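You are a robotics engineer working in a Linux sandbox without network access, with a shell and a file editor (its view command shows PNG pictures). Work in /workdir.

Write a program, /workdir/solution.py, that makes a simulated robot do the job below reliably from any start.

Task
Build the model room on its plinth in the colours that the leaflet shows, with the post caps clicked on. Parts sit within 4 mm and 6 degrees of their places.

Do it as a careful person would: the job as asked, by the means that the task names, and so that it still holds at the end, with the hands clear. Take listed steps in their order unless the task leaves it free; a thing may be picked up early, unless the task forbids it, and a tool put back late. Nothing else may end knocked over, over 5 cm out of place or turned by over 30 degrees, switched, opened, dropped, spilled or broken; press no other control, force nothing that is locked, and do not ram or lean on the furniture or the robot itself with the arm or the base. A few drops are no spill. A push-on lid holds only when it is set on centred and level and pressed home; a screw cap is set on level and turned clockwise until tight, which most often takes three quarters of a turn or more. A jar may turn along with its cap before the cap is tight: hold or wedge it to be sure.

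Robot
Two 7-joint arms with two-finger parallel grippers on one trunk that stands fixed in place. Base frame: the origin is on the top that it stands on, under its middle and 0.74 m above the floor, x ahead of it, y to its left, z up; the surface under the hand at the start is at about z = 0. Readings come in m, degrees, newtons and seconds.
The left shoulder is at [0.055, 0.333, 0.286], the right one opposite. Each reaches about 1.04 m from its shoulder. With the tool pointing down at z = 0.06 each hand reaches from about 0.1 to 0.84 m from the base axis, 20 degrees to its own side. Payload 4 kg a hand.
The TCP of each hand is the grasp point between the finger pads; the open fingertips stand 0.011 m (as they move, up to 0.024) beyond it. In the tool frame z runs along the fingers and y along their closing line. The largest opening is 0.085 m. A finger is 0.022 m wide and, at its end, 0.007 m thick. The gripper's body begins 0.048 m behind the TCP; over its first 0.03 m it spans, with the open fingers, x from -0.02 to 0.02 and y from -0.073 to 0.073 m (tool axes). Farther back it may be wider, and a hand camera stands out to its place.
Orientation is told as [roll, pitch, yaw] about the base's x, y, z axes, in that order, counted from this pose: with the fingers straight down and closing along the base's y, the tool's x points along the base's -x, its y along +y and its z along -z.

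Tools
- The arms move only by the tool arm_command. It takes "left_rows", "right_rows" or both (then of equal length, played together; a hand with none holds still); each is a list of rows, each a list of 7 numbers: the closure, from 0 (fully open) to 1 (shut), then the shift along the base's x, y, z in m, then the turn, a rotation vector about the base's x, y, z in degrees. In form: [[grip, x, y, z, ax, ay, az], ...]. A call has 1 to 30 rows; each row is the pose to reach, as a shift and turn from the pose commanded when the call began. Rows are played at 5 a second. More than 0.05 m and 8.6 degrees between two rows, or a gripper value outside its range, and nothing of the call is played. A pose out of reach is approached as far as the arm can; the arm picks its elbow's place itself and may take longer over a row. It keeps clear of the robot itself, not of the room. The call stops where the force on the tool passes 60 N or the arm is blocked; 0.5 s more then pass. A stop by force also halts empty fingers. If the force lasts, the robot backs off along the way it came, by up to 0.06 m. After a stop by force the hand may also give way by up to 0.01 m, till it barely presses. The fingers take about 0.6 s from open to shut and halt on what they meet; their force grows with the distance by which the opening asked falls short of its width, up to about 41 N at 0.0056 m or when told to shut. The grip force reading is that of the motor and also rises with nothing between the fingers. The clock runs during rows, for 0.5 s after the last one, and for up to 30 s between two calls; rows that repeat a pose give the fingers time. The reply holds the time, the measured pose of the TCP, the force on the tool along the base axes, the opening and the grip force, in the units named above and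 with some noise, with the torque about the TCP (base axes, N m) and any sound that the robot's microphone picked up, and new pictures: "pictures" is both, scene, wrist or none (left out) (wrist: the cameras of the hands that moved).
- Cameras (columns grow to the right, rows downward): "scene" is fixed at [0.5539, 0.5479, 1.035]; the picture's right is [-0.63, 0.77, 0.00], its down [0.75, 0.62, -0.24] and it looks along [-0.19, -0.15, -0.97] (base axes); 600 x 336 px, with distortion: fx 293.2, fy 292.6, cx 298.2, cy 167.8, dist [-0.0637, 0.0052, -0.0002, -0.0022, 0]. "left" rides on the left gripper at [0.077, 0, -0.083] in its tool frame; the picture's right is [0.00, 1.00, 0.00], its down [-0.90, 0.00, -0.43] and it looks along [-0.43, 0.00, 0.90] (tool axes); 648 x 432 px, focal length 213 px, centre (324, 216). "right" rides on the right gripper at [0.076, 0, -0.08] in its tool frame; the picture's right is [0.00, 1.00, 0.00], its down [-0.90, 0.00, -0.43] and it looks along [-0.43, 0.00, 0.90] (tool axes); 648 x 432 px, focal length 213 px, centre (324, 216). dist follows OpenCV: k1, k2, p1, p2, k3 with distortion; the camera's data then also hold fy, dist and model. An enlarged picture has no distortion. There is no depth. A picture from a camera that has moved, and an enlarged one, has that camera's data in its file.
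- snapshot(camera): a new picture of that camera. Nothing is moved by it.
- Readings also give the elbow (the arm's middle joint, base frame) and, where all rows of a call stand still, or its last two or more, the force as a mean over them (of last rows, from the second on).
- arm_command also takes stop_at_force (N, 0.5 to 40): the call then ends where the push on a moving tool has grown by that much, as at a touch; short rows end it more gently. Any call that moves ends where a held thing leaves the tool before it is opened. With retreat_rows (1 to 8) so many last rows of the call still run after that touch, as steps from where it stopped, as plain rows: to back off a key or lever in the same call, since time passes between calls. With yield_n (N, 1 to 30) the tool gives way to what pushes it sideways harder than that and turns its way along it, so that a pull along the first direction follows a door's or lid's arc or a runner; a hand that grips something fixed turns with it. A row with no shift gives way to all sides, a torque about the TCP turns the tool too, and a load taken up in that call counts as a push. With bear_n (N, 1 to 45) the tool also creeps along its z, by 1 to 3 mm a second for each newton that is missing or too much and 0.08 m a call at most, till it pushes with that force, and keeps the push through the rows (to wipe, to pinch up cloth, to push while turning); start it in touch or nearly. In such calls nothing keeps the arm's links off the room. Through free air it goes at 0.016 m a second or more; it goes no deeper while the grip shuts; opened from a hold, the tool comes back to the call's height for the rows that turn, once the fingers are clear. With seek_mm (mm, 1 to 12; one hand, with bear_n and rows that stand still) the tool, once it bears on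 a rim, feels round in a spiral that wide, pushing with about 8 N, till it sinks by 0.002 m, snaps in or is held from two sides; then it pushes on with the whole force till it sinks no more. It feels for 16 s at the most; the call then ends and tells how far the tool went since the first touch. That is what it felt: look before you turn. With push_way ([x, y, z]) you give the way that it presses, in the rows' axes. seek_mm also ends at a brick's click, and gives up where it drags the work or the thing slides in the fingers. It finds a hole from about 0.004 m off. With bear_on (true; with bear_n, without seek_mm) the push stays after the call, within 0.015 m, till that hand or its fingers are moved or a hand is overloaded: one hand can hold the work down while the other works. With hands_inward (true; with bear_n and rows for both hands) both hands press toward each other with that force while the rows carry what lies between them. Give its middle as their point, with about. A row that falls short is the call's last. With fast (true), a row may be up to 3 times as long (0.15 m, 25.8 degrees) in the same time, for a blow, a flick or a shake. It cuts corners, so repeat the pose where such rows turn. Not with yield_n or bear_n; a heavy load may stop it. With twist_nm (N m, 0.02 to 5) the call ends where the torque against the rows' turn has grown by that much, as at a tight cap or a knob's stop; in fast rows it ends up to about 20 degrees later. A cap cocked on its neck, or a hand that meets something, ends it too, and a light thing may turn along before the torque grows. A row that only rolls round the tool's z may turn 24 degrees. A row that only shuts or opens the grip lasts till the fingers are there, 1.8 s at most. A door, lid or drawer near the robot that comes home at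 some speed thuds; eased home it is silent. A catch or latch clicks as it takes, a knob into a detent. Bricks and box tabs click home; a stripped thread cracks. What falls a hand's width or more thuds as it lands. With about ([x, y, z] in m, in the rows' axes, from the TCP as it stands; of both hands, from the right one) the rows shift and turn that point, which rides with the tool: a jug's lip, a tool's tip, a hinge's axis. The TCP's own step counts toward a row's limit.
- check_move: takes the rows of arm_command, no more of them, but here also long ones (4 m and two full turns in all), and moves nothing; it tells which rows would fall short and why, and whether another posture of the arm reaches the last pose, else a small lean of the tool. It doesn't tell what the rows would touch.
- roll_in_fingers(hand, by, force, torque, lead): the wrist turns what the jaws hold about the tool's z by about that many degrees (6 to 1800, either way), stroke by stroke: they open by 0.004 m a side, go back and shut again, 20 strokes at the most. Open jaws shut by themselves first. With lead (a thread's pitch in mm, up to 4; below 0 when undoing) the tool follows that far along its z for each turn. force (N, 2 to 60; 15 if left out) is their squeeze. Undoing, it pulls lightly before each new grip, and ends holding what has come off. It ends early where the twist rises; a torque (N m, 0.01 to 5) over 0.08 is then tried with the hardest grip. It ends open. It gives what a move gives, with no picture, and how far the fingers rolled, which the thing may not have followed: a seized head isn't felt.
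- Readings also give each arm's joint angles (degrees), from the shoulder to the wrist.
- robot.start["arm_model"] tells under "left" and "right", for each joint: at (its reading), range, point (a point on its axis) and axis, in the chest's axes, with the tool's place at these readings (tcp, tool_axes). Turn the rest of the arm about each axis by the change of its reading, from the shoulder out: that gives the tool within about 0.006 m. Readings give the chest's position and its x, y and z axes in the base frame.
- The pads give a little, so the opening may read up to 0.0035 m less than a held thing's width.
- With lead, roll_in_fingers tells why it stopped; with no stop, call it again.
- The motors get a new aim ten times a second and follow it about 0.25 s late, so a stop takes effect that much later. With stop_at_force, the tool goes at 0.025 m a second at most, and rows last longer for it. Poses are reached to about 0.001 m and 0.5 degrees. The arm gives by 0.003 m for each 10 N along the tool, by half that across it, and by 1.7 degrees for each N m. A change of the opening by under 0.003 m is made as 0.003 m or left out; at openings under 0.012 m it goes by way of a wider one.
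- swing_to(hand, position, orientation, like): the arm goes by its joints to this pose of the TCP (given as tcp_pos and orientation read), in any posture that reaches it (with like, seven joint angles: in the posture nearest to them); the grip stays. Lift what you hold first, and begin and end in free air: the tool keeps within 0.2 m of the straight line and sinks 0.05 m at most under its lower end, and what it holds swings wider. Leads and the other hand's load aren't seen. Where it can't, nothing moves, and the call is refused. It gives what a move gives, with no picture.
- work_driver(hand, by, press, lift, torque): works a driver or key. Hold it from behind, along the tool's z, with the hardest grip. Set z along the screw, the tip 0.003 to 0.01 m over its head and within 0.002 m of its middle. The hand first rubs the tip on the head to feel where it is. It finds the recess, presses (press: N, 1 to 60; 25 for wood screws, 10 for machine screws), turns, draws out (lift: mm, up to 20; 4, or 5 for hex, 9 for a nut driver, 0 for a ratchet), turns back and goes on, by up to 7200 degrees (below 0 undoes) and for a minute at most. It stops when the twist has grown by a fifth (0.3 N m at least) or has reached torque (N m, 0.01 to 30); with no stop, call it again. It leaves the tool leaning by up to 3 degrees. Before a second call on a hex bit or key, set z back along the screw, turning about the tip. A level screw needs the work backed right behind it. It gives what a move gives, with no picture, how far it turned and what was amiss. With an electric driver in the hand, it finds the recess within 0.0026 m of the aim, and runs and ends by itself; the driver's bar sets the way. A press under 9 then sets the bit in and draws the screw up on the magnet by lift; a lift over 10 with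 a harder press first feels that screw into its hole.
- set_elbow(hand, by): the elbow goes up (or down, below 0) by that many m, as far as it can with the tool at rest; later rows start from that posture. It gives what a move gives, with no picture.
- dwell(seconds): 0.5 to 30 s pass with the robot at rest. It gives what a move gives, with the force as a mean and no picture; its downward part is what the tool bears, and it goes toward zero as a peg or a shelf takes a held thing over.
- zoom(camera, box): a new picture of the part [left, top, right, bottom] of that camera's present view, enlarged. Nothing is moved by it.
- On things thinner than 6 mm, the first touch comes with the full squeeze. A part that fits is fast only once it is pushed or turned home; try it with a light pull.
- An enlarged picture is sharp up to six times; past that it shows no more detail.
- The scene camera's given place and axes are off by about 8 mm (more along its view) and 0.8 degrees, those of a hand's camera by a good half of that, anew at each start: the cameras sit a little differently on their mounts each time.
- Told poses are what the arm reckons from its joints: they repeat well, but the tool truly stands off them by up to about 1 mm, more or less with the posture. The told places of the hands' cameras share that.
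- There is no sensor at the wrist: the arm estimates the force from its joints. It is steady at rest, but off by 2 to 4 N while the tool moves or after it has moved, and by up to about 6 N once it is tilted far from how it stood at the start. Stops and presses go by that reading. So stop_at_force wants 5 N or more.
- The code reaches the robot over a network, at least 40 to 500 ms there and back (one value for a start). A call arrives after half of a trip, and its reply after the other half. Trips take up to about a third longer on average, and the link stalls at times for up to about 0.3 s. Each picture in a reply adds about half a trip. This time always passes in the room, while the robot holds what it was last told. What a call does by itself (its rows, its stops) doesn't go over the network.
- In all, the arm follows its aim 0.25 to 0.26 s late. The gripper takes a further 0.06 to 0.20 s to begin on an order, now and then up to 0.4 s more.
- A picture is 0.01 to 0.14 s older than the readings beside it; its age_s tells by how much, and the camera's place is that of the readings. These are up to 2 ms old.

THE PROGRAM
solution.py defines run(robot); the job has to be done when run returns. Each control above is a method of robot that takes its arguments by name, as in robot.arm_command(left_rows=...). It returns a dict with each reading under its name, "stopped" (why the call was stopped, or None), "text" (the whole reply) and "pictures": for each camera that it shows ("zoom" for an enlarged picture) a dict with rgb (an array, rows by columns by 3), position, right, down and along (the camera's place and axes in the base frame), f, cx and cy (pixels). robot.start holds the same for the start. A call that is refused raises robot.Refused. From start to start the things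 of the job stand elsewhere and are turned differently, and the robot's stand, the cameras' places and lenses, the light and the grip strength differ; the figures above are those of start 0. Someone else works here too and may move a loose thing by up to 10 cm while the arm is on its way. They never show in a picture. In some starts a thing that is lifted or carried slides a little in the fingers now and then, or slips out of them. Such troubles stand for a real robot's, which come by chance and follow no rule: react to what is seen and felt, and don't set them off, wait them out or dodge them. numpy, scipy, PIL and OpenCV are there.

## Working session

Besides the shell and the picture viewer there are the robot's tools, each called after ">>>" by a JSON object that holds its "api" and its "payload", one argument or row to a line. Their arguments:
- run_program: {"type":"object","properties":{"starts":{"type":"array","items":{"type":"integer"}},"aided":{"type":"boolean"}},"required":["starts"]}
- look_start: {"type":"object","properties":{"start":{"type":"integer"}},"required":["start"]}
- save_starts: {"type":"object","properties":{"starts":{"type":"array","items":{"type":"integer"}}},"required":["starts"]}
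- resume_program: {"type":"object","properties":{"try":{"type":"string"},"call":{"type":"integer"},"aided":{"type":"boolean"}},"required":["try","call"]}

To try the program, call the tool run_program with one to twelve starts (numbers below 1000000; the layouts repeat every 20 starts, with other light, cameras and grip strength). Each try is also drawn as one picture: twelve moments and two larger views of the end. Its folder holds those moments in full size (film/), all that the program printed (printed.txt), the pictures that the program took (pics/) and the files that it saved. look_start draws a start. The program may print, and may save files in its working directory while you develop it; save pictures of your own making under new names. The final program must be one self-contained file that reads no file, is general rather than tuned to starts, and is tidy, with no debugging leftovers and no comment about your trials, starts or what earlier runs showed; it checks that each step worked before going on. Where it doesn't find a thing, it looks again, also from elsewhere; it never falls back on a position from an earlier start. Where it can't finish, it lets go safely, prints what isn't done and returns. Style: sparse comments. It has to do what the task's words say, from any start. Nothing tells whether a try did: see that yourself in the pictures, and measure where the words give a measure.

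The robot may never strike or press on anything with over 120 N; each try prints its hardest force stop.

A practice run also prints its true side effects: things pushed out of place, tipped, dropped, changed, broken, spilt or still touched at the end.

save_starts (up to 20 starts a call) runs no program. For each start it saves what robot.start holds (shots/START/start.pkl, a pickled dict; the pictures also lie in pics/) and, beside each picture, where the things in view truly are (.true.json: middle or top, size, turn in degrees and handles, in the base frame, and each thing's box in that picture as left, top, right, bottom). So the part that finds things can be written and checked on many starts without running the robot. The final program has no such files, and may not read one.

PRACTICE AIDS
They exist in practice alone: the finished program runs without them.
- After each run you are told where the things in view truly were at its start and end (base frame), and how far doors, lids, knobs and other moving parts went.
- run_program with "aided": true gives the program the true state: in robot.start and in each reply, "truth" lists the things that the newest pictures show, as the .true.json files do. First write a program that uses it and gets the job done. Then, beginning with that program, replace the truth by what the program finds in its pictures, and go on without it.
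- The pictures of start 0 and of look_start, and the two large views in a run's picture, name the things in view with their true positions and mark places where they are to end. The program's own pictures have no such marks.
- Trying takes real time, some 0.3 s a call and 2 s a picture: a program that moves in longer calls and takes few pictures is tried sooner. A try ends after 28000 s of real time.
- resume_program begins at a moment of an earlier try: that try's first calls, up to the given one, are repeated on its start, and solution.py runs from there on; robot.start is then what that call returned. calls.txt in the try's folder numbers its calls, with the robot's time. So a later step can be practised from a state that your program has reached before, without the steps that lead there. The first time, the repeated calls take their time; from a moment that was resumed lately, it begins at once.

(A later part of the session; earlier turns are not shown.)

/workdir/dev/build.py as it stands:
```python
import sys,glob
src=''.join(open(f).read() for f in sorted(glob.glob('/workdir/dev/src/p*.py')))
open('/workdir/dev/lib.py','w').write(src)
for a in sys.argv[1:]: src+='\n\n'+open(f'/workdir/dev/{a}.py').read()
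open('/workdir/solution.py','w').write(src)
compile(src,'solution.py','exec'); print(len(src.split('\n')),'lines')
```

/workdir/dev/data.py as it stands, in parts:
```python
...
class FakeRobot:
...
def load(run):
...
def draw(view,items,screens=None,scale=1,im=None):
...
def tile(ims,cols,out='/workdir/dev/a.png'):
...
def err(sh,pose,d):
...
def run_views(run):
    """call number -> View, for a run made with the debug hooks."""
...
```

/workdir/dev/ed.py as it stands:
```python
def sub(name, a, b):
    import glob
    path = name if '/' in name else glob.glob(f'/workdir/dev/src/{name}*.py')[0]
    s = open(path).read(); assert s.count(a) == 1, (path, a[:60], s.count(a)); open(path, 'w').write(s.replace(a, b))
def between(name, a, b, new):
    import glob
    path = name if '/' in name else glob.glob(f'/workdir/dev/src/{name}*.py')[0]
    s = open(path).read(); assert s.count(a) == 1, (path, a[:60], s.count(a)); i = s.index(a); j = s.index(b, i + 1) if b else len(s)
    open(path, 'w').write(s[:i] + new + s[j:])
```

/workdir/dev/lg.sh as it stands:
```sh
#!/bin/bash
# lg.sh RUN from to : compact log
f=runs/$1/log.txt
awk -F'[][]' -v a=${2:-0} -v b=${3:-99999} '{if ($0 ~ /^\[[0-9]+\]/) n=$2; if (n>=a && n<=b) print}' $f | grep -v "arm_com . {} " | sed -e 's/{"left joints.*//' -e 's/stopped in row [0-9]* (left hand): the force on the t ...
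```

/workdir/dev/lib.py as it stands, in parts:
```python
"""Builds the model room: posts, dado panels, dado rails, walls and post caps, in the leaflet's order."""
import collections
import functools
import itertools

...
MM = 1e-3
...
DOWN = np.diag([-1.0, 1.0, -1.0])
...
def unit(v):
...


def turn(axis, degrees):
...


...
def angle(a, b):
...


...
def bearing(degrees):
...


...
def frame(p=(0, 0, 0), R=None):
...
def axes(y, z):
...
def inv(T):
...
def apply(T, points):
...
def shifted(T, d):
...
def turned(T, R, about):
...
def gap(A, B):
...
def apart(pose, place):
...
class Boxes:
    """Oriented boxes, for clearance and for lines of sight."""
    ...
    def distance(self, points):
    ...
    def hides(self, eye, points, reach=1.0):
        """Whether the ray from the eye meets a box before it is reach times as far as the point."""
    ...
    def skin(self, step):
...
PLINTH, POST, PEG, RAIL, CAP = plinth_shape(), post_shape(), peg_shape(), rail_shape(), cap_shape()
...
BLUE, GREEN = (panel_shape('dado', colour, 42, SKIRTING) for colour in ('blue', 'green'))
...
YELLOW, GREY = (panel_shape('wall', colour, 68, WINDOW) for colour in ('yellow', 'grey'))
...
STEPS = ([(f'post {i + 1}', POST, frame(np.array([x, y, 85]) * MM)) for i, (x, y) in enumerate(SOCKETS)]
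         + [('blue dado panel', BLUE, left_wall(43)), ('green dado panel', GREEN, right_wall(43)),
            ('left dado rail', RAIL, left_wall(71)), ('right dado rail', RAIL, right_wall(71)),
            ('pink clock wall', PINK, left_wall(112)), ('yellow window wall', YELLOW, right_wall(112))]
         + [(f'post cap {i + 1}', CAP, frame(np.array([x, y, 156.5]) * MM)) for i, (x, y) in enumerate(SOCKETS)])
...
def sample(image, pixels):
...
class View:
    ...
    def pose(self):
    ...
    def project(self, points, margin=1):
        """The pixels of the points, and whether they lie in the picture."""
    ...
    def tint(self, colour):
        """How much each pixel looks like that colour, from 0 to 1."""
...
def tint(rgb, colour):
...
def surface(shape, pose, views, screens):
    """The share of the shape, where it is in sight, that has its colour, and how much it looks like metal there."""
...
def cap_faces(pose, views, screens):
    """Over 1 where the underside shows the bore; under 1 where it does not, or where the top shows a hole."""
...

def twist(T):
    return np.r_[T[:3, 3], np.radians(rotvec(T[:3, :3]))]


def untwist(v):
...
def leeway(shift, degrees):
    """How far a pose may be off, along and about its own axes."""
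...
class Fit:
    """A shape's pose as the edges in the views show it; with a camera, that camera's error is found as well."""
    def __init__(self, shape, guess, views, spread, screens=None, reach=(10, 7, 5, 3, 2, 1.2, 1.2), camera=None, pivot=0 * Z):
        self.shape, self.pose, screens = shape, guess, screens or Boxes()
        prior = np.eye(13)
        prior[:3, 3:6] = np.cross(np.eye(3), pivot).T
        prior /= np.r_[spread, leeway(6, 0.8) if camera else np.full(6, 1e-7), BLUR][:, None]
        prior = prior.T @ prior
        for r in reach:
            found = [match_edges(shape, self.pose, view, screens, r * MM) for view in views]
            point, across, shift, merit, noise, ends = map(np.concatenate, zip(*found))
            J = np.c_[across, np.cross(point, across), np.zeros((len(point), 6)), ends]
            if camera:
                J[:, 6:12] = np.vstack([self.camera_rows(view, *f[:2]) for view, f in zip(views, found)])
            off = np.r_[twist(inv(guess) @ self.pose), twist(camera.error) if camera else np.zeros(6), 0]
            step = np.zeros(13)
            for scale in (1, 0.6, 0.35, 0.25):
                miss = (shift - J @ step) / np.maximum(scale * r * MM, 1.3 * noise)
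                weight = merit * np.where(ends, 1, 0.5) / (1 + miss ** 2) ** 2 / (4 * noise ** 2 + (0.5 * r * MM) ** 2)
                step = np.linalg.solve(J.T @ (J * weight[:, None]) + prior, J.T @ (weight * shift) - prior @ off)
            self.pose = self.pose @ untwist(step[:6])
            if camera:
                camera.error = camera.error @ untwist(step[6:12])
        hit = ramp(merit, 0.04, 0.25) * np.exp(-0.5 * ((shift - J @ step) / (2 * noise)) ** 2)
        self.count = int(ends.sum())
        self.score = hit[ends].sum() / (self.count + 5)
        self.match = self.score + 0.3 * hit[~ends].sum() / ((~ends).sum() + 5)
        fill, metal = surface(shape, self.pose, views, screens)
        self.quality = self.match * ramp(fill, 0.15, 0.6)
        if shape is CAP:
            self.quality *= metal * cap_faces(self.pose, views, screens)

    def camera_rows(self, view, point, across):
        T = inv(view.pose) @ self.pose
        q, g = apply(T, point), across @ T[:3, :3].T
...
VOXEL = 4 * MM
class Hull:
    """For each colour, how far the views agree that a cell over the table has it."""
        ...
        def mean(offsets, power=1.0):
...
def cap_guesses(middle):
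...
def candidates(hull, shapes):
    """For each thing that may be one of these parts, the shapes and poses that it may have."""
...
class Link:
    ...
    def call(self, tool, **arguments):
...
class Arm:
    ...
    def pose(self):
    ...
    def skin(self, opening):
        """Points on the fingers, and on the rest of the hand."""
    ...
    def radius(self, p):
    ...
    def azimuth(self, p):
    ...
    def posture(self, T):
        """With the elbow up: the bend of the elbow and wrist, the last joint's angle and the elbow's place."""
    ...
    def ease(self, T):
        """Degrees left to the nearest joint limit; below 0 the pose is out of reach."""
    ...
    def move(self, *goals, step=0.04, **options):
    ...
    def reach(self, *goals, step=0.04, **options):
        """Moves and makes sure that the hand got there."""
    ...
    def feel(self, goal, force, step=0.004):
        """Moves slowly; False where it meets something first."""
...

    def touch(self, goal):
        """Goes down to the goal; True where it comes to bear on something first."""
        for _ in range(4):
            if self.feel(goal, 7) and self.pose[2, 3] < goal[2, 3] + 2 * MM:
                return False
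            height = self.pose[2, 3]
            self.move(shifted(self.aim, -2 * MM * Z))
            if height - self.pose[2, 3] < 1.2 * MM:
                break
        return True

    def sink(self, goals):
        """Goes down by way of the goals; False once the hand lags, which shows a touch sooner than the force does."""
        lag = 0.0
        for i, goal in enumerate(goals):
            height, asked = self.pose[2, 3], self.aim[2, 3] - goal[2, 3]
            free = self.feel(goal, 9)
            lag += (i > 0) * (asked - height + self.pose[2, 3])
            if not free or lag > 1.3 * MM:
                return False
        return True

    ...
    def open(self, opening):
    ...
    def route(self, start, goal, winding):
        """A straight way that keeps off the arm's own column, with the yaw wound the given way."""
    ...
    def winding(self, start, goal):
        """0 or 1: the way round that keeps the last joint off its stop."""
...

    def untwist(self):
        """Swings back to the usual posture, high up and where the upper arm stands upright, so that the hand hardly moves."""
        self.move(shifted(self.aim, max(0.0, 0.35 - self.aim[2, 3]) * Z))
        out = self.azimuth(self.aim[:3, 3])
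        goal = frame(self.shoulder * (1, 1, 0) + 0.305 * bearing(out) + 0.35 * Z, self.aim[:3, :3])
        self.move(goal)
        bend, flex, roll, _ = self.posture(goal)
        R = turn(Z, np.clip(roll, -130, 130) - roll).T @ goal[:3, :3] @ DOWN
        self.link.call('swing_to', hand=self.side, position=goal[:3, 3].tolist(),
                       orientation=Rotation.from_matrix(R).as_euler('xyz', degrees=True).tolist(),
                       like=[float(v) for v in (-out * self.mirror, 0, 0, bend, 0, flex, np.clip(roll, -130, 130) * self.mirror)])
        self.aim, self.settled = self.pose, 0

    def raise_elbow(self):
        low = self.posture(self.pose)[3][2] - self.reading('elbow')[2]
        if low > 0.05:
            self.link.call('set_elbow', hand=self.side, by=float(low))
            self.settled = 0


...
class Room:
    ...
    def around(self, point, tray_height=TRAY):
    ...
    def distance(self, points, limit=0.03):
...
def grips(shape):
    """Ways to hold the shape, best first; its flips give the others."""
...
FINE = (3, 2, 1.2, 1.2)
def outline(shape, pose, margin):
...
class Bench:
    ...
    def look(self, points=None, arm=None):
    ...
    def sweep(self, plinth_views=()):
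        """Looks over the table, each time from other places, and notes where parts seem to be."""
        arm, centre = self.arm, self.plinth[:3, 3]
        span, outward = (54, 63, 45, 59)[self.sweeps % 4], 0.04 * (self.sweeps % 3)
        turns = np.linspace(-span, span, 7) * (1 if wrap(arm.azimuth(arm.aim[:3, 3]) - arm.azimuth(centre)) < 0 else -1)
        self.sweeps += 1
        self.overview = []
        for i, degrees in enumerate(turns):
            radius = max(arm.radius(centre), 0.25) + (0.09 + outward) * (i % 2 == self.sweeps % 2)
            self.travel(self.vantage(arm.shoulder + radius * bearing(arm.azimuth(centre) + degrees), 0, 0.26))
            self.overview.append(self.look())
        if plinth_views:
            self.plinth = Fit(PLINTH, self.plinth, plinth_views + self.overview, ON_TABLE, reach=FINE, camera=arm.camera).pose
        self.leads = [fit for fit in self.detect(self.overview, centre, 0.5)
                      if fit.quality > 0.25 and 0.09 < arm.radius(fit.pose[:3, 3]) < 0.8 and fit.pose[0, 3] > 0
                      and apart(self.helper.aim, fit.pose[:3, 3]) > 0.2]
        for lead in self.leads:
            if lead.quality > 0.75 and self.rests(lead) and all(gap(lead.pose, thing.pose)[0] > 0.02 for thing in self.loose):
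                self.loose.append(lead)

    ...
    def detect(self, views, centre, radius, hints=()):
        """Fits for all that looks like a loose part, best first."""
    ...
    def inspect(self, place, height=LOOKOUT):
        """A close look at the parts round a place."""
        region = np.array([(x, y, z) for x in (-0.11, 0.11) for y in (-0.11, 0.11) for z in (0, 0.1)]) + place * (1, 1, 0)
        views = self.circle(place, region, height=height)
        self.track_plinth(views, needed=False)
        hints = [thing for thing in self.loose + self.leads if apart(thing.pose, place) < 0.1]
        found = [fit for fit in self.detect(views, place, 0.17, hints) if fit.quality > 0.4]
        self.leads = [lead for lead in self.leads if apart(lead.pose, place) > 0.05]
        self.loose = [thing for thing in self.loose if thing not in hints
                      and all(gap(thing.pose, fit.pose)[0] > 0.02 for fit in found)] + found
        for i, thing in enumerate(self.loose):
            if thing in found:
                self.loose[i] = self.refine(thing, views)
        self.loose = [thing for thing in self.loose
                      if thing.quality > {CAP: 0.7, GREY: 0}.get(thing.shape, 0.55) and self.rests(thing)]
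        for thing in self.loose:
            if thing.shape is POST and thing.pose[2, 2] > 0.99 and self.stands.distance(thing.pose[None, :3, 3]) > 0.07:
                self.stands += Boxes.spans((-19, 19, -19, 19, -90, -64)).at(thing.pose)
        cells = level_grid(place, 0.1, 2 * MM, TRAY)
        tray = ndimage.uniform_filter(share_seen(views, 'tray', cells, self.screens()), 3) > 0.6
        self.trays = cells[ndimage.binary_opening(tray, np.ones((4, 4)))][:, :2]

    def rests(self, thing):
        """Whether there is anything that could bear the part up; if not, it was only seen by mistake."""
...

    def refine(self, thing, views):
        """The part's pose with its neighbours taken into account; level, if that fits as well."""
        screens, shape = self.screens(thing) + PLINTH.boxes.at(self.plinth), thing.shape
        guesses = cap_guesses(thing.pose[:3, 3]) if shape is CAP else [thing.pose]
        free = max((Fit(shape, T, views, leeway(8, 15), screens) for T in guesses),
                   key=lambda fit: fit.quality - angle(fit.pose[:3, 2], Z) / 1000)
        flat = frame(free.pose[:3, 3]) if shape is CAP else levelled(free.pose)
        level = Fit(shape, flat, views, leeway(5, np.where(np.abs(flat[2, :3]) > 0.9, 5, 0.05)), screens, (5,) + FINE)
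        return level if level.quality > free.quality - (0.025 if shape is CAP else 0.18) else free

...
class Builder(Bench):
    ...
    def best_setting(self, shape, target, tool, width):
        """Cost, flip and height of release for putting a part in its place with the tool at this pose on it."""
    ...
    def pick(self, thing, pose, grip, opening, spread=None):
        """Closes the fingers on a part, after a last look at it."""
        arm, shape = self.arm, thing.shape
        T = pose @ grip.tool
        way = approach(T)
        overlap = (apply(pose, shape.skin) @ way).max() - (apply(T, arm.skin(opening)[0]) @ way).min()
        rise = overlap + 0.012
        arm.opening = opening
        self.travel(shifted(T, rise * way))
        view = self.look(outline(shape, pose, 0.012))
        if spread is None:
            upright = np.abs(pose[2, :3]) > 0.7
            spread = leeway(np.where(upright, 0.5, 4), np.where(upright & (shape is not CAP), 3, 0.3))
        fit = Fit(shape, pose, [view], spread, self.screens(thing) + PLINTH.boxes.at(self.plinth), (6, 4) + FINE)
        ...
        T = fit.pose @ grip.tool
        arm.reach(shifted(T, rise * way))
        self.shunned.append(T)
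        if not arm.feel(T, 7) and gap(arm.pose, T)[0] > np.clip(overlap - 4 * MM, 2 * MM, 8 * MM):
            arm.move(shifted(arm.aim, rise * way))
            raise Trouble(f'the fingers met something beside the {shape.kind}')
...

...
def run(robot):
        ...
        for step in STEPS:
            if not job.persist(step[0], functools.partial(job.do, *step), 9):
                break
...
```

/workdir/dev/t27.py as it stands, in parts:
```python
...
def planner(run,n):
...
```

View /workdir/runs/028_start21/film.png

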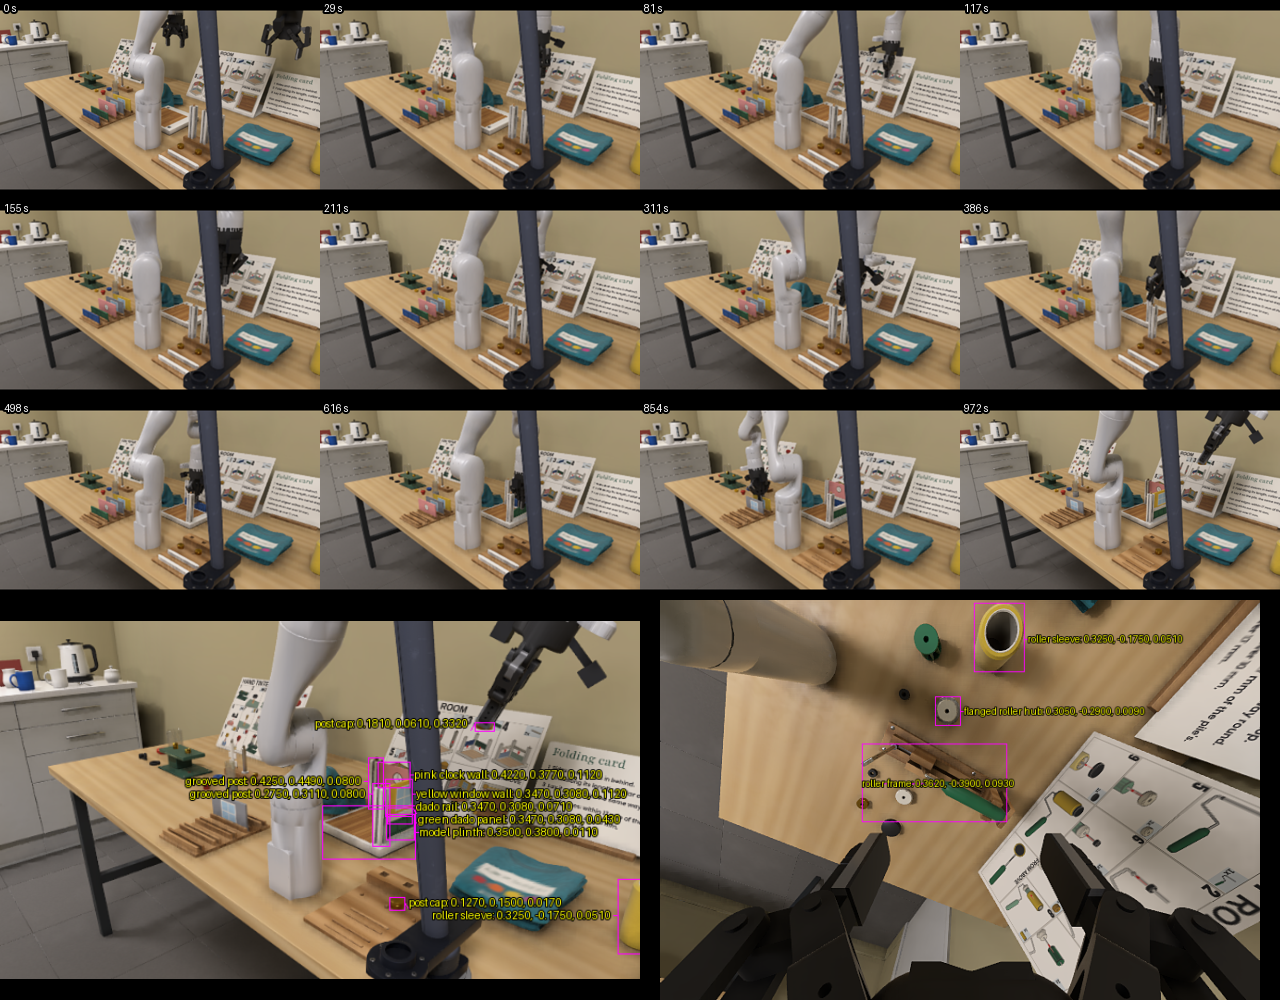

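```bash
cd /workdir/dev; cat > e4.py <<'E'
from ed import *
between('p4', "    def untwist(self):", "    def raise_elbow", '''    def untwist(self):
        """Swings back to the usual posture, high up and with the upper arm upright, where the hand hardly has to move."""
        self.move(shifted(self.aim, max(0.0, 0.35 - self.aim[2, 3]) * Z))
        for out in (np.clip(self.azimuth(self.aim[:3, 3]), -15, 15), 35 * self.mirror):
            wrist = self.shoulder + 0.305 * bearing(out) + 0.375 * Z
            goal = frame(wrist + self.wrist * self.aim[:3, 2], self.aim[:3, :3])
            roll = self.posture(goal)[2]
            goal = turned(goal, turn(Z, roll - np.clip(roll, -120, 120)), wrist)
            self.move(*self.route(self.aim, goal, self.winding(self.aim, goal)))
            bend, flex, roll, _ = self.posture(goal)
            with contextlib.suppress(Trouble):
                self.link.call('swing_to', hand=self.side, position=goal[:3, 3].tolist(),
                               orientation=Rotation.from_matrix(goal[:3, :3] @ DOWN).as_euler('xyz', degrees=True).tolist(),
                               like=np.array([-out * self.mirror, 0, 0, bend, 0, flex, roll * self.mirror]).tolist())
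                self.aim, self.settled = self.pose, 0
                return

''')
sub('p1', "import collections\n", "import collections\nimport contextlib\n")
E
python3 e4.py; cd ..; dev/lg.sh 028_start15 410 480 200; awk -F'[][]' '$2>=418 && $2<=424' runs/028_start15/moves.txt | cut -c1-100
```

```text
[410]    > arm l  (442.9,410.5,189.1) F (-1.0,0.8,15.2) w 0.0  snap
[411]  press_home -> 0.1 clicks1 true(442,409,157)y85t0
[411] do =========== post cap 3 t=775 cpu=89
[417]  inspect -> 
       cap/gol q0.97 s0.74 n144 (271.7,497.8,8.4)y0.0t0.0 true(271,497,9)y93t0
[417]  pick cap/gol q0.97 s0.74 n144 (271.7,497.8,8.4)y0.0t0.0 true(271,497,9)y93t0 grip(2,0,23) pitch5 cost3.3 open40
[423]   !! pick Trouble('the fingers met something beside the cap')
[426] do =========== post cap 3 t=805 cpu=94
[432]  inspect -> 
       cap/gol q0.97 s0.78 n156 (271.6,497.8,8.4)y-1.7t10.5 true(271,497,9)y93t0
[432]  pick cap/gol q0.97 s0.78 n156 (271.6,497.8,8.4)y-1.7t10.5 true(271,497,9)y93t0 grip(0,0,19) pitch0 cost0.9 open40
[434]   !! pick Trouble('the cap is not where it was')
[437] do =========== post cap 3 t=836 cpu=104
[443]  inspect -> 
       cap/gol q0.96 s0.74 n144 (271.5,497.9,8.2)y0.0t0.0 true(271,497,9)y93t0
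[443]  pick cap/gol q0.96 s0.74 n144 (271.5,497.9,8.2)y0.0t0.0 true(271,497,9)y93t0 grip(2,0,23) pitch5 cost3.3 open40
[449]   !! pick Trouble('the fingers met something beside the cap')
[452] do =========== post cap 3 t=867 cpu=109
[458]  inspect -> 
       cap/gol q0.98 s0.76 n144 (271.5,497.8,8.5)y0.0t1.2 true(271,497,9)y93t0
[458]  pick cap/gol q0.98 s0.76 n144 (271.5,497.8,8.5)y0.0t1.2 true(271,497,9)y93t0 grip(2,0,23) pitch5 cost3.3 open40
[464]   !! pick Trouble('the fingers met something beside the cap')
[467] do =========== post cap 3 t=898 cpu=114
[473]  inspect -> 
       cap/gol q0.97 s0.75 n144 (271.5,497.9,8.0)y-0.0t2.1 true(271,497,9)y93t0
[473]  pick cap/gol q0.97 s0.75 n144 (271.5,497.9,8.0)y-0.0t2.1 true(271,497,9)y93t0 grip(0,0,19) pitch0 cost0.9 open40
[478]  pick -> w0.0237
[418] arm l  (272.5,495.4,204.8) F (-1.3,-0.6,2.2) w 0.04   J(-1,1,33,127,4,51,-50)
[419] arm l  (272.0,495.3,51.7) F (-1.3,-0.1,2.2) w 0.04   J(-15,27,23,141,-23,14,-47)
[421] arm l  (272.0,495.3,51.7) F (-1.1,-0.1,2.3) w 0.04   J(-15,26,23,141,-23,14,-47)
[422] arm l stop=7 (272.6,495.8,48.7) F (-0.9,-0.8,2.5) w 0.04 TOUCH  J(-16,27,22,141,-24,13,-46)
[423] arm l  (271.7,495.3,69.1) F (-1.0,-0.4,-1.1) w 0.04   J(-11,23,28,140,-20,18,-49)
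[424] arm r  (360.2,-330.3,329.9) F (-0.4,-0.1,-0.9) w 0.0853   J(22,-2,22,104,1,78,120)
```

```bash
cd /workdir; dev/lg.sh 028_start33 120 275 190 | grep -v "measure_pegs\|wall/\|cap/"
```

```text
[124]  find_in_place -> off(-0.2,-0.2,-0.2)t0.1 seat(451.3,278.2,85.2) true(450,278,85)y89t0
[124] do =========== blue dado panel t=337 cpu=47
[130]  inspect -> 
       dado/gre q0.94 s0.80 n263 (391.0,106.1,27.6)y-89.9t0.0 true(390,107,29)y90t0
       dado/blu q0.96 s0.80 n323 (435.0,106.2,28.5)y-89.8t0.0 true(434,107,29)y90t0
[130]  pick dado/blu q0.96 s0.80 n323 (435.0,106.2,28.5)y-89.8t0.0 true(434,107,29)y90t0 grip(0,0,20) pitch0 cost1.2 open22
[136]  pick -> w0.006
[137]  hand_over 
[141]   measure_hold -> dado/blu q1.07 s0.89 n84 (380.9,153.0,280.4)y90.4t0.2 true(380,154,280)y90t0 hold(0.3,-0.6,19.2)(-0.0,0.0,-0.1)
[146]  hand_over -> w0.02 0.006
[146]  take_back 
[147]   !! take_back Trouble('the dado cannot be taken back')
[149] do =========== blue dado panel t=422 cpu=79
[149]  take_back 
[150]   !! take_back Trouble('the dado cannot be taken back')
[152] do =========== blue dado panel t=445 cpu=99
[152]  take_back 
[153]   !! take_back Trouble('the dado cannot be taken back')
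[156] put_aside right
[162] put_aside -> (381.6,-107.6,0.0)
[169] inspect -> 
[169] do =========== blue dado panel t=503 cpu=121
[176]  inspect -> 
       dado/blu q0.94 s0.89 n354 (336.0,-52.9,4.5)y-55.2t90.0 true(340,-48,3)y-55t90
[176]  pick dado/blu q0.94 s0.89 n354 (336.0,-52.9,4.5)y-55.2t90.0 true(340,-48,3)y-55t90 grip(0,-19,0) pitch90 cost0.3 open58
[181]  pick -> w0.042
[182]  hand_over 
[185]    !! measure_hold Askew('the dado has shifted too far in the fingers')
[189] put_aside left
[195] put_aside -> (401.6,-67.6,0.0)
[195] do =========== blue dado panel t=579 cpu=124
[201]  inspect -> 
       dado/blu q0.96 s0.89 n354 (398.4,-70.9,3.1)y-49.0t90.0 true(402,-66,3)y-49t90
[201]  pick dado/blu q0.96 s0.89 n354 (398.4,-70.9,3.1)y-49.0t90.0 true(402,-66,3)y-49t90 grip(0,-21,0) pitch90 cost0.8 open58
[206]  pick -> w0.042
[207]  hand_over 
[208]    > arm l  (398.4,-71.5,167.0) F (-0.5,0.2,1.2) w 0.0 the held thing left the tool; the commanded pose is now the measured o 
[208]   !! hand_over Dropped('the part slipped out of the fingers')
[211] do =========== blue dado panel t=615 cpu=127
[217]  inspect -> 
       dado/blu q0.97 s0.89 n354 (399.2,-72.2,3.0)y-44.2t90.0 true(403,-67,3)y-44t90
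[217]  pick dado/blu q0.97 s0.89 n354 (399.2,-72.2,3.0)y-44.2t90.0 true(403,-67,3)y-44t90 grip(0,-21,0) pitch90 cost0.8 open58
[222]  pick -> w0.042
[223]  hand_over 
[227]    !! measure_hold Askew('the dado has shifted too far in the fingers')
[231] put_aside left
[232]   > arm l  (397.5,-33.7,330.5) F (-1.4,1.0,2.4) w 0.0 the held thing left the tool; the commanded pose is now the measured o thud
[232]  !! put_aside Dropped('the part slipped out of the fingers')
[235] do =========== blue dado panel t=676 cpu=131
[241]  inspect -> 
       dado/blu q1.03 s0.89 n336 (402.2,38.5,28.2)y78.8t25.1 true(401,39,28)y-101t25
[241]  pick dado/blu q1.03 s0.89 n336 (402.2,38.5,28.2)y78.8t25.1 true(401,39,28)y-101t25 grip(-27,0,29) pitch5 cost5.7 open14
[247]  pick -> w0.006
[251]  measure_hold -> dado/blu q1.16 s0.91 n138 (381.1,328.7,196.6)y178.7t0.1 true(380,328,198)y-1t0 hold(-23.8,-0.5,32.4)(0.0,5.0,-0.1)
[261]  slide_in -> True tcp(405.7,279.4,81.4) seat(405.6,279.3,73.5) (0.008,) true(378,280,52)y-2t0
[269]  find_in_place -> off(-0.9,-0.1,-1.4)t0.6 seat(379.3,280.7,43.0) true(379,280,43)y-2t0
[274]  press_home -> -0.1 clicks0 true(379,280,43)y-2t0
[274] do =========== green dado panel t=762 cpu=140
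```

```bash
cd /workdir/dev; cat > e5.py <<'E'
from ed import *
between('p4', "    def touch(self, goal):", "    def sink(self", '''    def touch(self, goal):
        """Goes on to the goal; True where it comes to bear on something first. A stop may be false, so it is tested."""
        way = unit(goal[:3, 3] - self.aim[:3, 3])
        for _ in range(5):
            self.feel(goal, 7)
            stopped = self.pose
            if (goal - stopped)[:3, 3] @ way < 2 * MM:
                return False
            self.move(shifted(self.aim, 2 * MM * way))
            if (self.pose - stopped)[:3, 3] @ way < 1.2 * MM:
                break
        return True

''')
sub('p7', "if not arm.feel(T, 7) and gap(arm.pose, T)[0]", "if arm.touch(T) and gap(arm.pose, T)[0]")
E
python3 e5.py; python3 build.py; ls ../runs/028_start33/plan*; cat > t42.py <<'E'
from t27 import *
b,th=planner('028_start33',147)
name,sh,T=STEPS[3]; arm=b.arm
seat=b.seat(sh,T)[0]; print(seat[:3,3],arm.radius(seat[:3,3]))
room=b.room().around(seat[:3,3])
print([np.round(arm.posture(seat@f@grips(sh)[0].tool)[:3]) for f in sh.flips])
n=0
for g in grips(sh):
    c=b.best_setting(sh,T,g.tool,g.width)
    if c[0]<np.inf:
        n+=1
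        if n<14: print(np.round(g.tool[:3,3]*1e3),round(np.degrees(np.arctan2(g.tool[0,2],-g.tool[2,2]))),f'{g.cost:.1f} set {c[0]:.1f} early {c[2]}')
print(n)
for g in grips(sh)[:12]:
      if not g.across:
        out=[]
        for f in sh.flips[:1] if abs(arm.posture(seat@g.tool)[2])<90 else sh.flips[1:]:
            for early in (0,.016,.024,.034):
                G=shifted(seat@f@g.tool,early*Z)
                fi,bo=(apply(G,p) for p in arm.skin(g.width+8*MM))
                out.append(f"{arm.ease(G):.0f},{arm.ease(shifted(G,.1*Z)):.0f}/{min(room.distance(fi+r*Z) for r in (0,.015,.04,.07))*1e3:.0f},{min(room.distance(bo+r*Z) for r in (0,.015,.04,.07))*1e3:.0f}")
        print(np.round(g.tool[:3,3]*1e3),round(np.degrees(np.arctan2(g.tool[0,2],-g.tool[2,2]))),f'{g.cost:.1f}',' '.join(out))
print([(t.shape.kind,t.shape.colour,np.round(t.pose[:3,3]*1e3).tolist()) for t in b.loose])
E
python3 t42.py
```

```text
2014 lines
../runs/028_start33/plan147.pkl
../runs/028_start33/plan150.pkl
../runs/028_start33/plan153.pkl
../runs/028_start33/plan241.pkl
../runs/028_start33/plan280.pkl
[0.37941098 0.28038222 0.04316206] 0.3231584112609816
[array([117.,  81., 105.]), array([ 67., 114., 101.])]
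0
[11.  0. 10.] -85 0.1 -19,-65/10,-25 -25,-77/-4,-25 -28,-77/-5,-25 -32,-77/-5,-25
[-11.   0.  10.] 85 0.1 -18,-21/15,-2 -18,-22/1,-2 -18,-22/-5,-2 -18,-23/-5,-2
[11.  0. 11.] -85 0.2 -20,-66/9,-25 -26,-77/-4,-25 -29,-77/-5,-25 -33,-77/-5,-25
[-11.   0.  11.] 85 0.2 -18,-21/14,-2 -18,-22/-0,-2 -18,-22/-5,-2 -18,-23/-5,-2
[('rail', 'white', [480.0, 674.0, 8.0]), ('cap', 'gold', [475.0, 567.0, 8.0]), ('cap', 'gold', [341.0, 534.0, 16.0]), ('rail', 'white', [396.0, 498.0, 8.0]), ('cap', 'gold', [341.0, 646.0, 16.0]), ('dado', 'green', [391.0, 106.0, 28.0]), ('wall', 'pink', [347.0, 106.0, 41.0]), ('rail', 'white', [351.0, 274.0, 152.0]), ('wall', 'yellow', [259.0, 106.0, 41.0])]
```

```bash
cd /workdir/dev; ../dev/lg.sh 028_start31 440 460 200; cat > t43.py <<'E'
from data import *
ims=[]
for run,n,p in (('028_start15',434,(271.6,497.8,8.4)),('028_start31',447,None)):
    V=run_views(run); v=V[n]
    t=min((t for t in v.m['truth'] if t['name']=='post cap'),key=lambda t:np.linalg.norm(t['centre']-v.m['tool'][:3,3])); print(t['centre'],t['tilt'])
    for T in cap_guesses(np.array(t['centre']))[:5]:
        f=Fit(CAP,T,[v],leeway((4,4,.5),.3),Boxes(),(6,4)+FINE)
        print(f'{f.quality:.2f} {f.match:.2f}',f.count,np.round(surface(CAP,f.pose,[v],Boxes()),2),round(cap_faces(f.pose,[v],Boxes()),2),np.round((f.pose-T)[:3,3]*1e3,1))
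    ims.append(draw(v,[]))
tile(ims,2)
E
python3 t43.py
```

```text
[0.271, 0.497, 0.009] 0
0.05 0.34 60 [0.25 0.67] 1.0 [ 0.3  1.7 -0. ]
0.20 0.41 70 [0.37 0.97] 1.0 [-0.6 -1.9 -1. ]
0.08 0.20 60 [0.34 0.92] 1.0 [ 0.4 -0.1 -0.2]
0.05 0.21 48 [0.3  0.74] 1.0 [ 0.4  1.7 -1. ]
0.04 0.17 62 [0.28 0.85] 1.0 [-0.4  1.5 -0.2]
[0.192, 0.596, 0.009] 0
0.29 0.50 5 [0.75 0.59] 1.0 [-0.7  0.  -0. ]
0.31 0.50 5 [0.67 0.63] 1.0 [-0.7  0.3  0.1]
0.21 0.55 7 [0.67 0.38] 1.0 [ 1.2  2.3 -0.6]
0.26 0.57 6 [0.75 0.47] 1.0 [-0.6 -0.5  0.3]
0.12 0.49 5 [0.71 0.23] 1.0 [-1.2  1.5 -0.7]awk: fatal: cannot open file `runs/028_start31/log.txt' for reading: No such file or directory
```

View /workdir/dev/a.png

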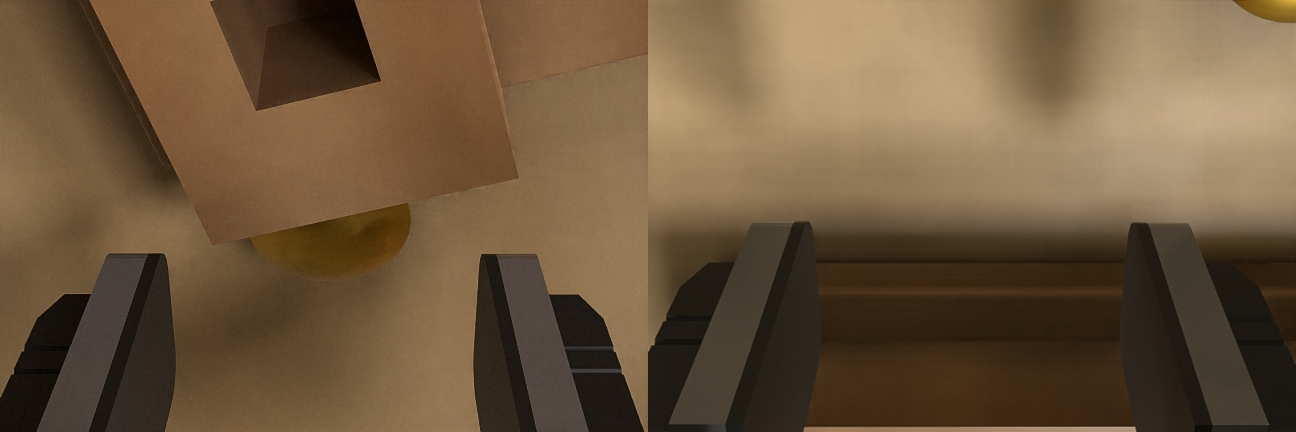

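```bash
cd /workdir/dev; cat > e6.py <<'E'
from ed import *
sub('p7', """        view = self.look(outline(shape, pose, 0.012))
""", """        self.shunned.append(T)
        view = self.look(outline(shape, pose, 0.012))
""")
sub('p7', """        arm.reach(shifted(T, rise * way))
        self.shunned.append(T)
""", """        arm.reach(shifted(T, rise * way))
""")
sub('p3', "def twist(T):", '''def skirting(pose, views, screens):
    """Over 1 where a dado panel shows white along its foot, under 1 where it shows something else there."""
    whites = [[0.67]]
    for view in views:
        side = np.sign((view.eye - pose[:3, 3]) @ pose[:3, 1])
        strip = apply(pose, np.array([(x, 3 * side, -18) for x in range(-56, 57, 8)]) * MM)
        pixels, inside = view.project(strip)
        if angle(view.eye - pose[:3, 3], side * pose[:3, 1]) < 65:
            whites.append(sample(view.tint('white'), pixels[inside & ~(screens + view.hand).hides(view.eye, strip)]))
    return 0.8 + 0.3 * np.concatenate(whites).mean()


def twist(T):''')
sub('p3', """            self.quality *= metal * cap_faces(self.pose, views, screens)
""", """            self.quality *= metal * cap_faces(self.pose, views, screens)
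        elif shape.kind == 'dado' and self.pose[2, 2] < 0.7:
            self.quality *= skirting(self.pose, views, screens)
""")
sub('p6', """            if lead.quality > 0.75 and self.rests(lead) and all(gap(lead.pose, thing.pose)[0] > 0.02 for thing in self.loose):
""", """            fresh = all(gap(lead.pose, thing.pose)[0] > 0.02 for thing in self.loose)
            if fresh and lead.quality > 0.75 and self.rests(lead) and not self.over_plinth(lead):
""")
sub('p6', """        found = [fit for fit in self.detect(views, place, 0.17, hints) if fit.quality > 0.4]
""", """        found = [fit for fit in self.detect(views, place, 0.17, hints)
                 if fit.quality > 0.4 and (apart(fit.pose, place) < 0.1 or not self.over_plinth(fit))]
""")
sub('p6', """        self.loose = [thing for thing in self.loose
                      if thing.quality > {CAP: 0.7, GREY: 0}.get(thing.shape, 0.55) and self.rests(thing)]
""", """        self.loose = [thing for thing in self.loose if self.rests(thing)
                      and thing.quality > max({CAP: 0.7, GREY: 0}.get(thing.shape, 0.55), 0.7 * self.over_plinth(thing))]
""")
sub('p6', "    def refine(self, thing, views):", '''    def over_plinth(self, thing):
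        """There the model's own white edges may pass for a part."""
        return np.abs(apply(inv(self.plinth), thing.pose[:3, 3])[:2]).max() < 0.1

    def refine(self, thing, views):''')
sub('p7', "functools.partial(job.do, *step), 9)", "functools.partial(job.do, *step), 12)")
E
python3 e6.py; python3 build.py; cat > t44.py <<'E'
from data import *
run='028_start33'; V=run_views(run)
st=pickle.load(open('/workdir/shots/13/start.pkl','rb'))
for last,place in ((176,(.3816,-.1076,0)),(201,(.40,-.067,0)),(241,(.3975,-.0337,0))):
    views=[V[n] for n in sorted(V) if n<=last][-3:]
    r=FakeRobot(); r.start=st; b=Builder(r); m=views[-1].m
    b.plinth=m['plinth']; b.built={n:(s,T) for n,s,T in STEPS if n in m['built']}
    b.circle=lambda *a,**k: views
    b.inspect(np.array(place))
    for f in b.loose:
        e=err(f.shape,f.pose,m); print(last,f.shape.kind,f.shape.colour,f'{f.quality:.2f}',np.round(f.pose[:3,3]*1e3,1),f'{e[0]:.1f}',round(angle(f.pose[:3,2],Z)))
E
python3 t44.py
```

```text
2034 lines
176 cap gold 1.36 [ 230.8 -255.8    6.5] 797.4 175
176 dado blue 0.76 [336.  -52.9   4.5] 6.5 90
201 dado blue 0.77 [398.4 -70.9   3. ] 6.1 90
201 cap gold 0.88 [ 248.7 -245.1   30.7] 784.5 140
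241 dado blue 1.03 [402.2  38.5  28.2] 1.3 25
241 dado green 0.75 [387.5  94.3  27.9] 12.8 0
241 wall pink 0.96 [347.4 106.3  42.2] 1.6 0
```

```bash
cd /workdir/dev; cat > t45.py <<'E'
from data import *
run='028_start33'; V=run_views(run)
views=[V[n] for n in sorted(V) if n<=201][-3:]
hull=Hull(views,{'blue'},np.array((.4,-.067,0)),.17,Boxes())
ims=[]
for gs in candidates(hull,[BLUE]):
    for sh,T in gs:
        f=Fit(sh,T,views,leeway(12,15))
        print(np.round(T[:3,3]*1e3),np.round(T[:3,2],2),'->',np.round(f.pose[:3,3]*1e3,1),np.round(f.pose[:3,2],2),f'{f.quality:.2f} {f.match:.2f} {f.score:.2f}',round(skirting(f.pose,views,Boxes()),2))
        ims.append(draw(views[1],[(sh,f.pose)]))
tile(ims[1:3],2)
E
python3 t45.py
```

```text
[401. -69.  29.] [0. 0. 1.] -> [407.2 -69.9  32.5] [-0.14 -0.12  0.98] 0.42 0.42 0.34 0.81
[401. -68.  29.] [0.01 0.02 1.  ] -> [400.  -76.2  33.4] [0.22 0.19 0.96] 0.44 0.44 0.33 0.81
[401. -69.  18.] [ 0.75  0.66 -0.  ] -> [398.4 -70.9   3. ] [0.75 0.66 0.04] 0.77 0.96 0.90 0.8
[ 266. -188.  133.] [0. 0. 1.] -> [ 261.9 -187.4  136.1] [-0.08  0.08  0.99] 0.02 0.11 0.09 1.0
[ 266. -188.  114.] [-0.24  0.97 -0.08] -> [ 267.3 -188.3  111.8] [-0.21  0.98 -0.07] 0.11 0.20 0.14 1.0
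[ 266. -188.  114.] [ 0.24 -0.97  0.08] -> [ 269.5 -194.4  113.1] [ 0.16 -0.99  0.01] 0.15 0.27 0.19 1.0
[ 266. -188.  106.] [-0.32  0.95  0.  ] -> [ 263.5 -184.5  106.8] [-0.24  0.97 -0.02] 0.00 0.05 0.05 0.81
```

View /workdir/dev/a.png

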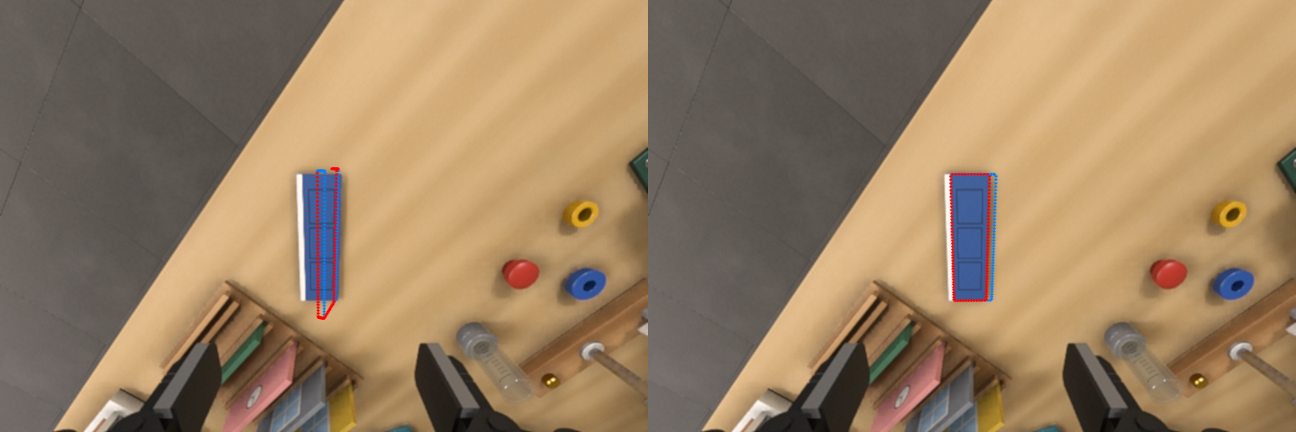

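```bash
cd /workdir/dev; cat > e7.py <<'E'
from ed import *
between('p3', "    guesses, level = [], unit(along * (1, 1, 0))", "def cap_guesses", '''    guesses, level = [], unit(along * (1, 1, 0))
    leaning = [(level, turn(level, lean) @ Z) for lean in (0, -45, 45, -90, 90)]
    for x, z in leaning + [(along, across), (along, -across)]:
        R = axes(np.cross(z, x), z)
        low, middle, high = np.percentile(cloud @ R, (2, 50, 98), axis=0)
        if z[2] > 0.9:
            guesses.append(frame(R @ ((low[0] + high[0]) / 2, middle[1], high[2] - shape.size[2] / 2), R))
        elif z[2] > -0.5:
            depths = cloud @ R[:, 1]
            widest = max(depths[::5], key=lambda depth: np.count_nonzero(np.abs(depths - depth) < VOXEL))
            guesses.append(frame(R @ ((low[0] + high[0]) / 2, widest, (low[2] + high[2]) / 2), R))
    return guesses


''')
E
python3 e7.py; python3 build.py; python3 t44.py; ls t*.py | tr '\n' ' '; sed -n 1,30p t4.py
```

```text
2037 lines
176 dado blue 1.11 [341.  -49.1   3.2] 1.5 90
176 cap gold 1.36 [ 230.8 -255.8    6.5] 797.4 175
201 dado blue 1.14 [403.1 -66.9   2.2] 1.6 90
201 cap gold 0.88 [ 248.7 -245.1   30.7] 784.5 140
241 dado blue 1.03 [402.2  38.5  28.2] 1.3 25
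241 dado green 0.75 [387.5  94.3  27.9] 12.8 0
241 wall pink 0.96 [347.4 106.3  42.2] 1.6 0
t1.py t10.py t11.py t12.py t13.py t14.py t15.py t16.py t16b.py t17.py t18.py t19.py t2.py t20.py t21.py t22.py t23.py t24.py t25.py t26.py t27.py t28.py t29.py t3.py t30.py t31.py t32.py t4.py t40.py t41.py t42.py t43.py t44.py t45.py t5.py t6.py t7.py t8.py t9.py tab.py from data import *
BORDER=Boxes.spans((-95,95,61,95,0,22),(-95,-61,-95,95,0,22),(87,95,-95,95,0,22),(-95,95,-95,-87,0,22))
def report(d,fits):
    out=[]
    for sh in PARTS:
        fs=sorted([f for f in fits if f.shape is sh],key=lambda f:-f.quality); n=sum(NAMES.get(t['name']) is sh for t in d['truth'])
        out.append((sh.kind if sh.colour in('white','gold') else sh.colour[:3])+' '+' '.join(('%.2f(%.0f,%.0f)'%(f.quality,*err(sh,f.pose,d)[:2]) if err(sh,f.pose,d)[0]<25 else 'x%.2f'%f.quality) for f in fs[:n+1]).replace('0.','.'))
    return '|'.join(out)
def go(run,tags):
    d=prepared(run); t0=time.time()
    vs=[v for v in d['views'] if v.tag=='wide']; va=[v for v in d['views'] if v.tag in tags]
    hull=Hull(vs,{s.colour for s in PARTS},d['plinth'][:3,3],.46,BORDER.at(d['plinth']))
    c=candidates(hull,PARTS); t1=time.time()
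    fits=[best_fit(g,va,PLINTH.boxes.at(d['plinth'])) for g in c]
    return d['name']+' '+report(d,fits)+f' {t1-t0:.0f}+{time.time()-t1:.0f}s'
if __name__=='__main__':
    import multiprocessing as mp
    cv2.setNumThreads(1)
    with mp.Pool(2) as p:
        for r in p.starmap(go,[(run,sys.argv[1].split(',')) for run in RUNS if len(sys.argv)<3 or run.split('start')[-1] in sys.argv[2:]]): print(r)
```

```bash
cd /workdir; python3 dev/build.py debug; cp solution.py dev/sol_029.py
```

```text
2170 lines
```

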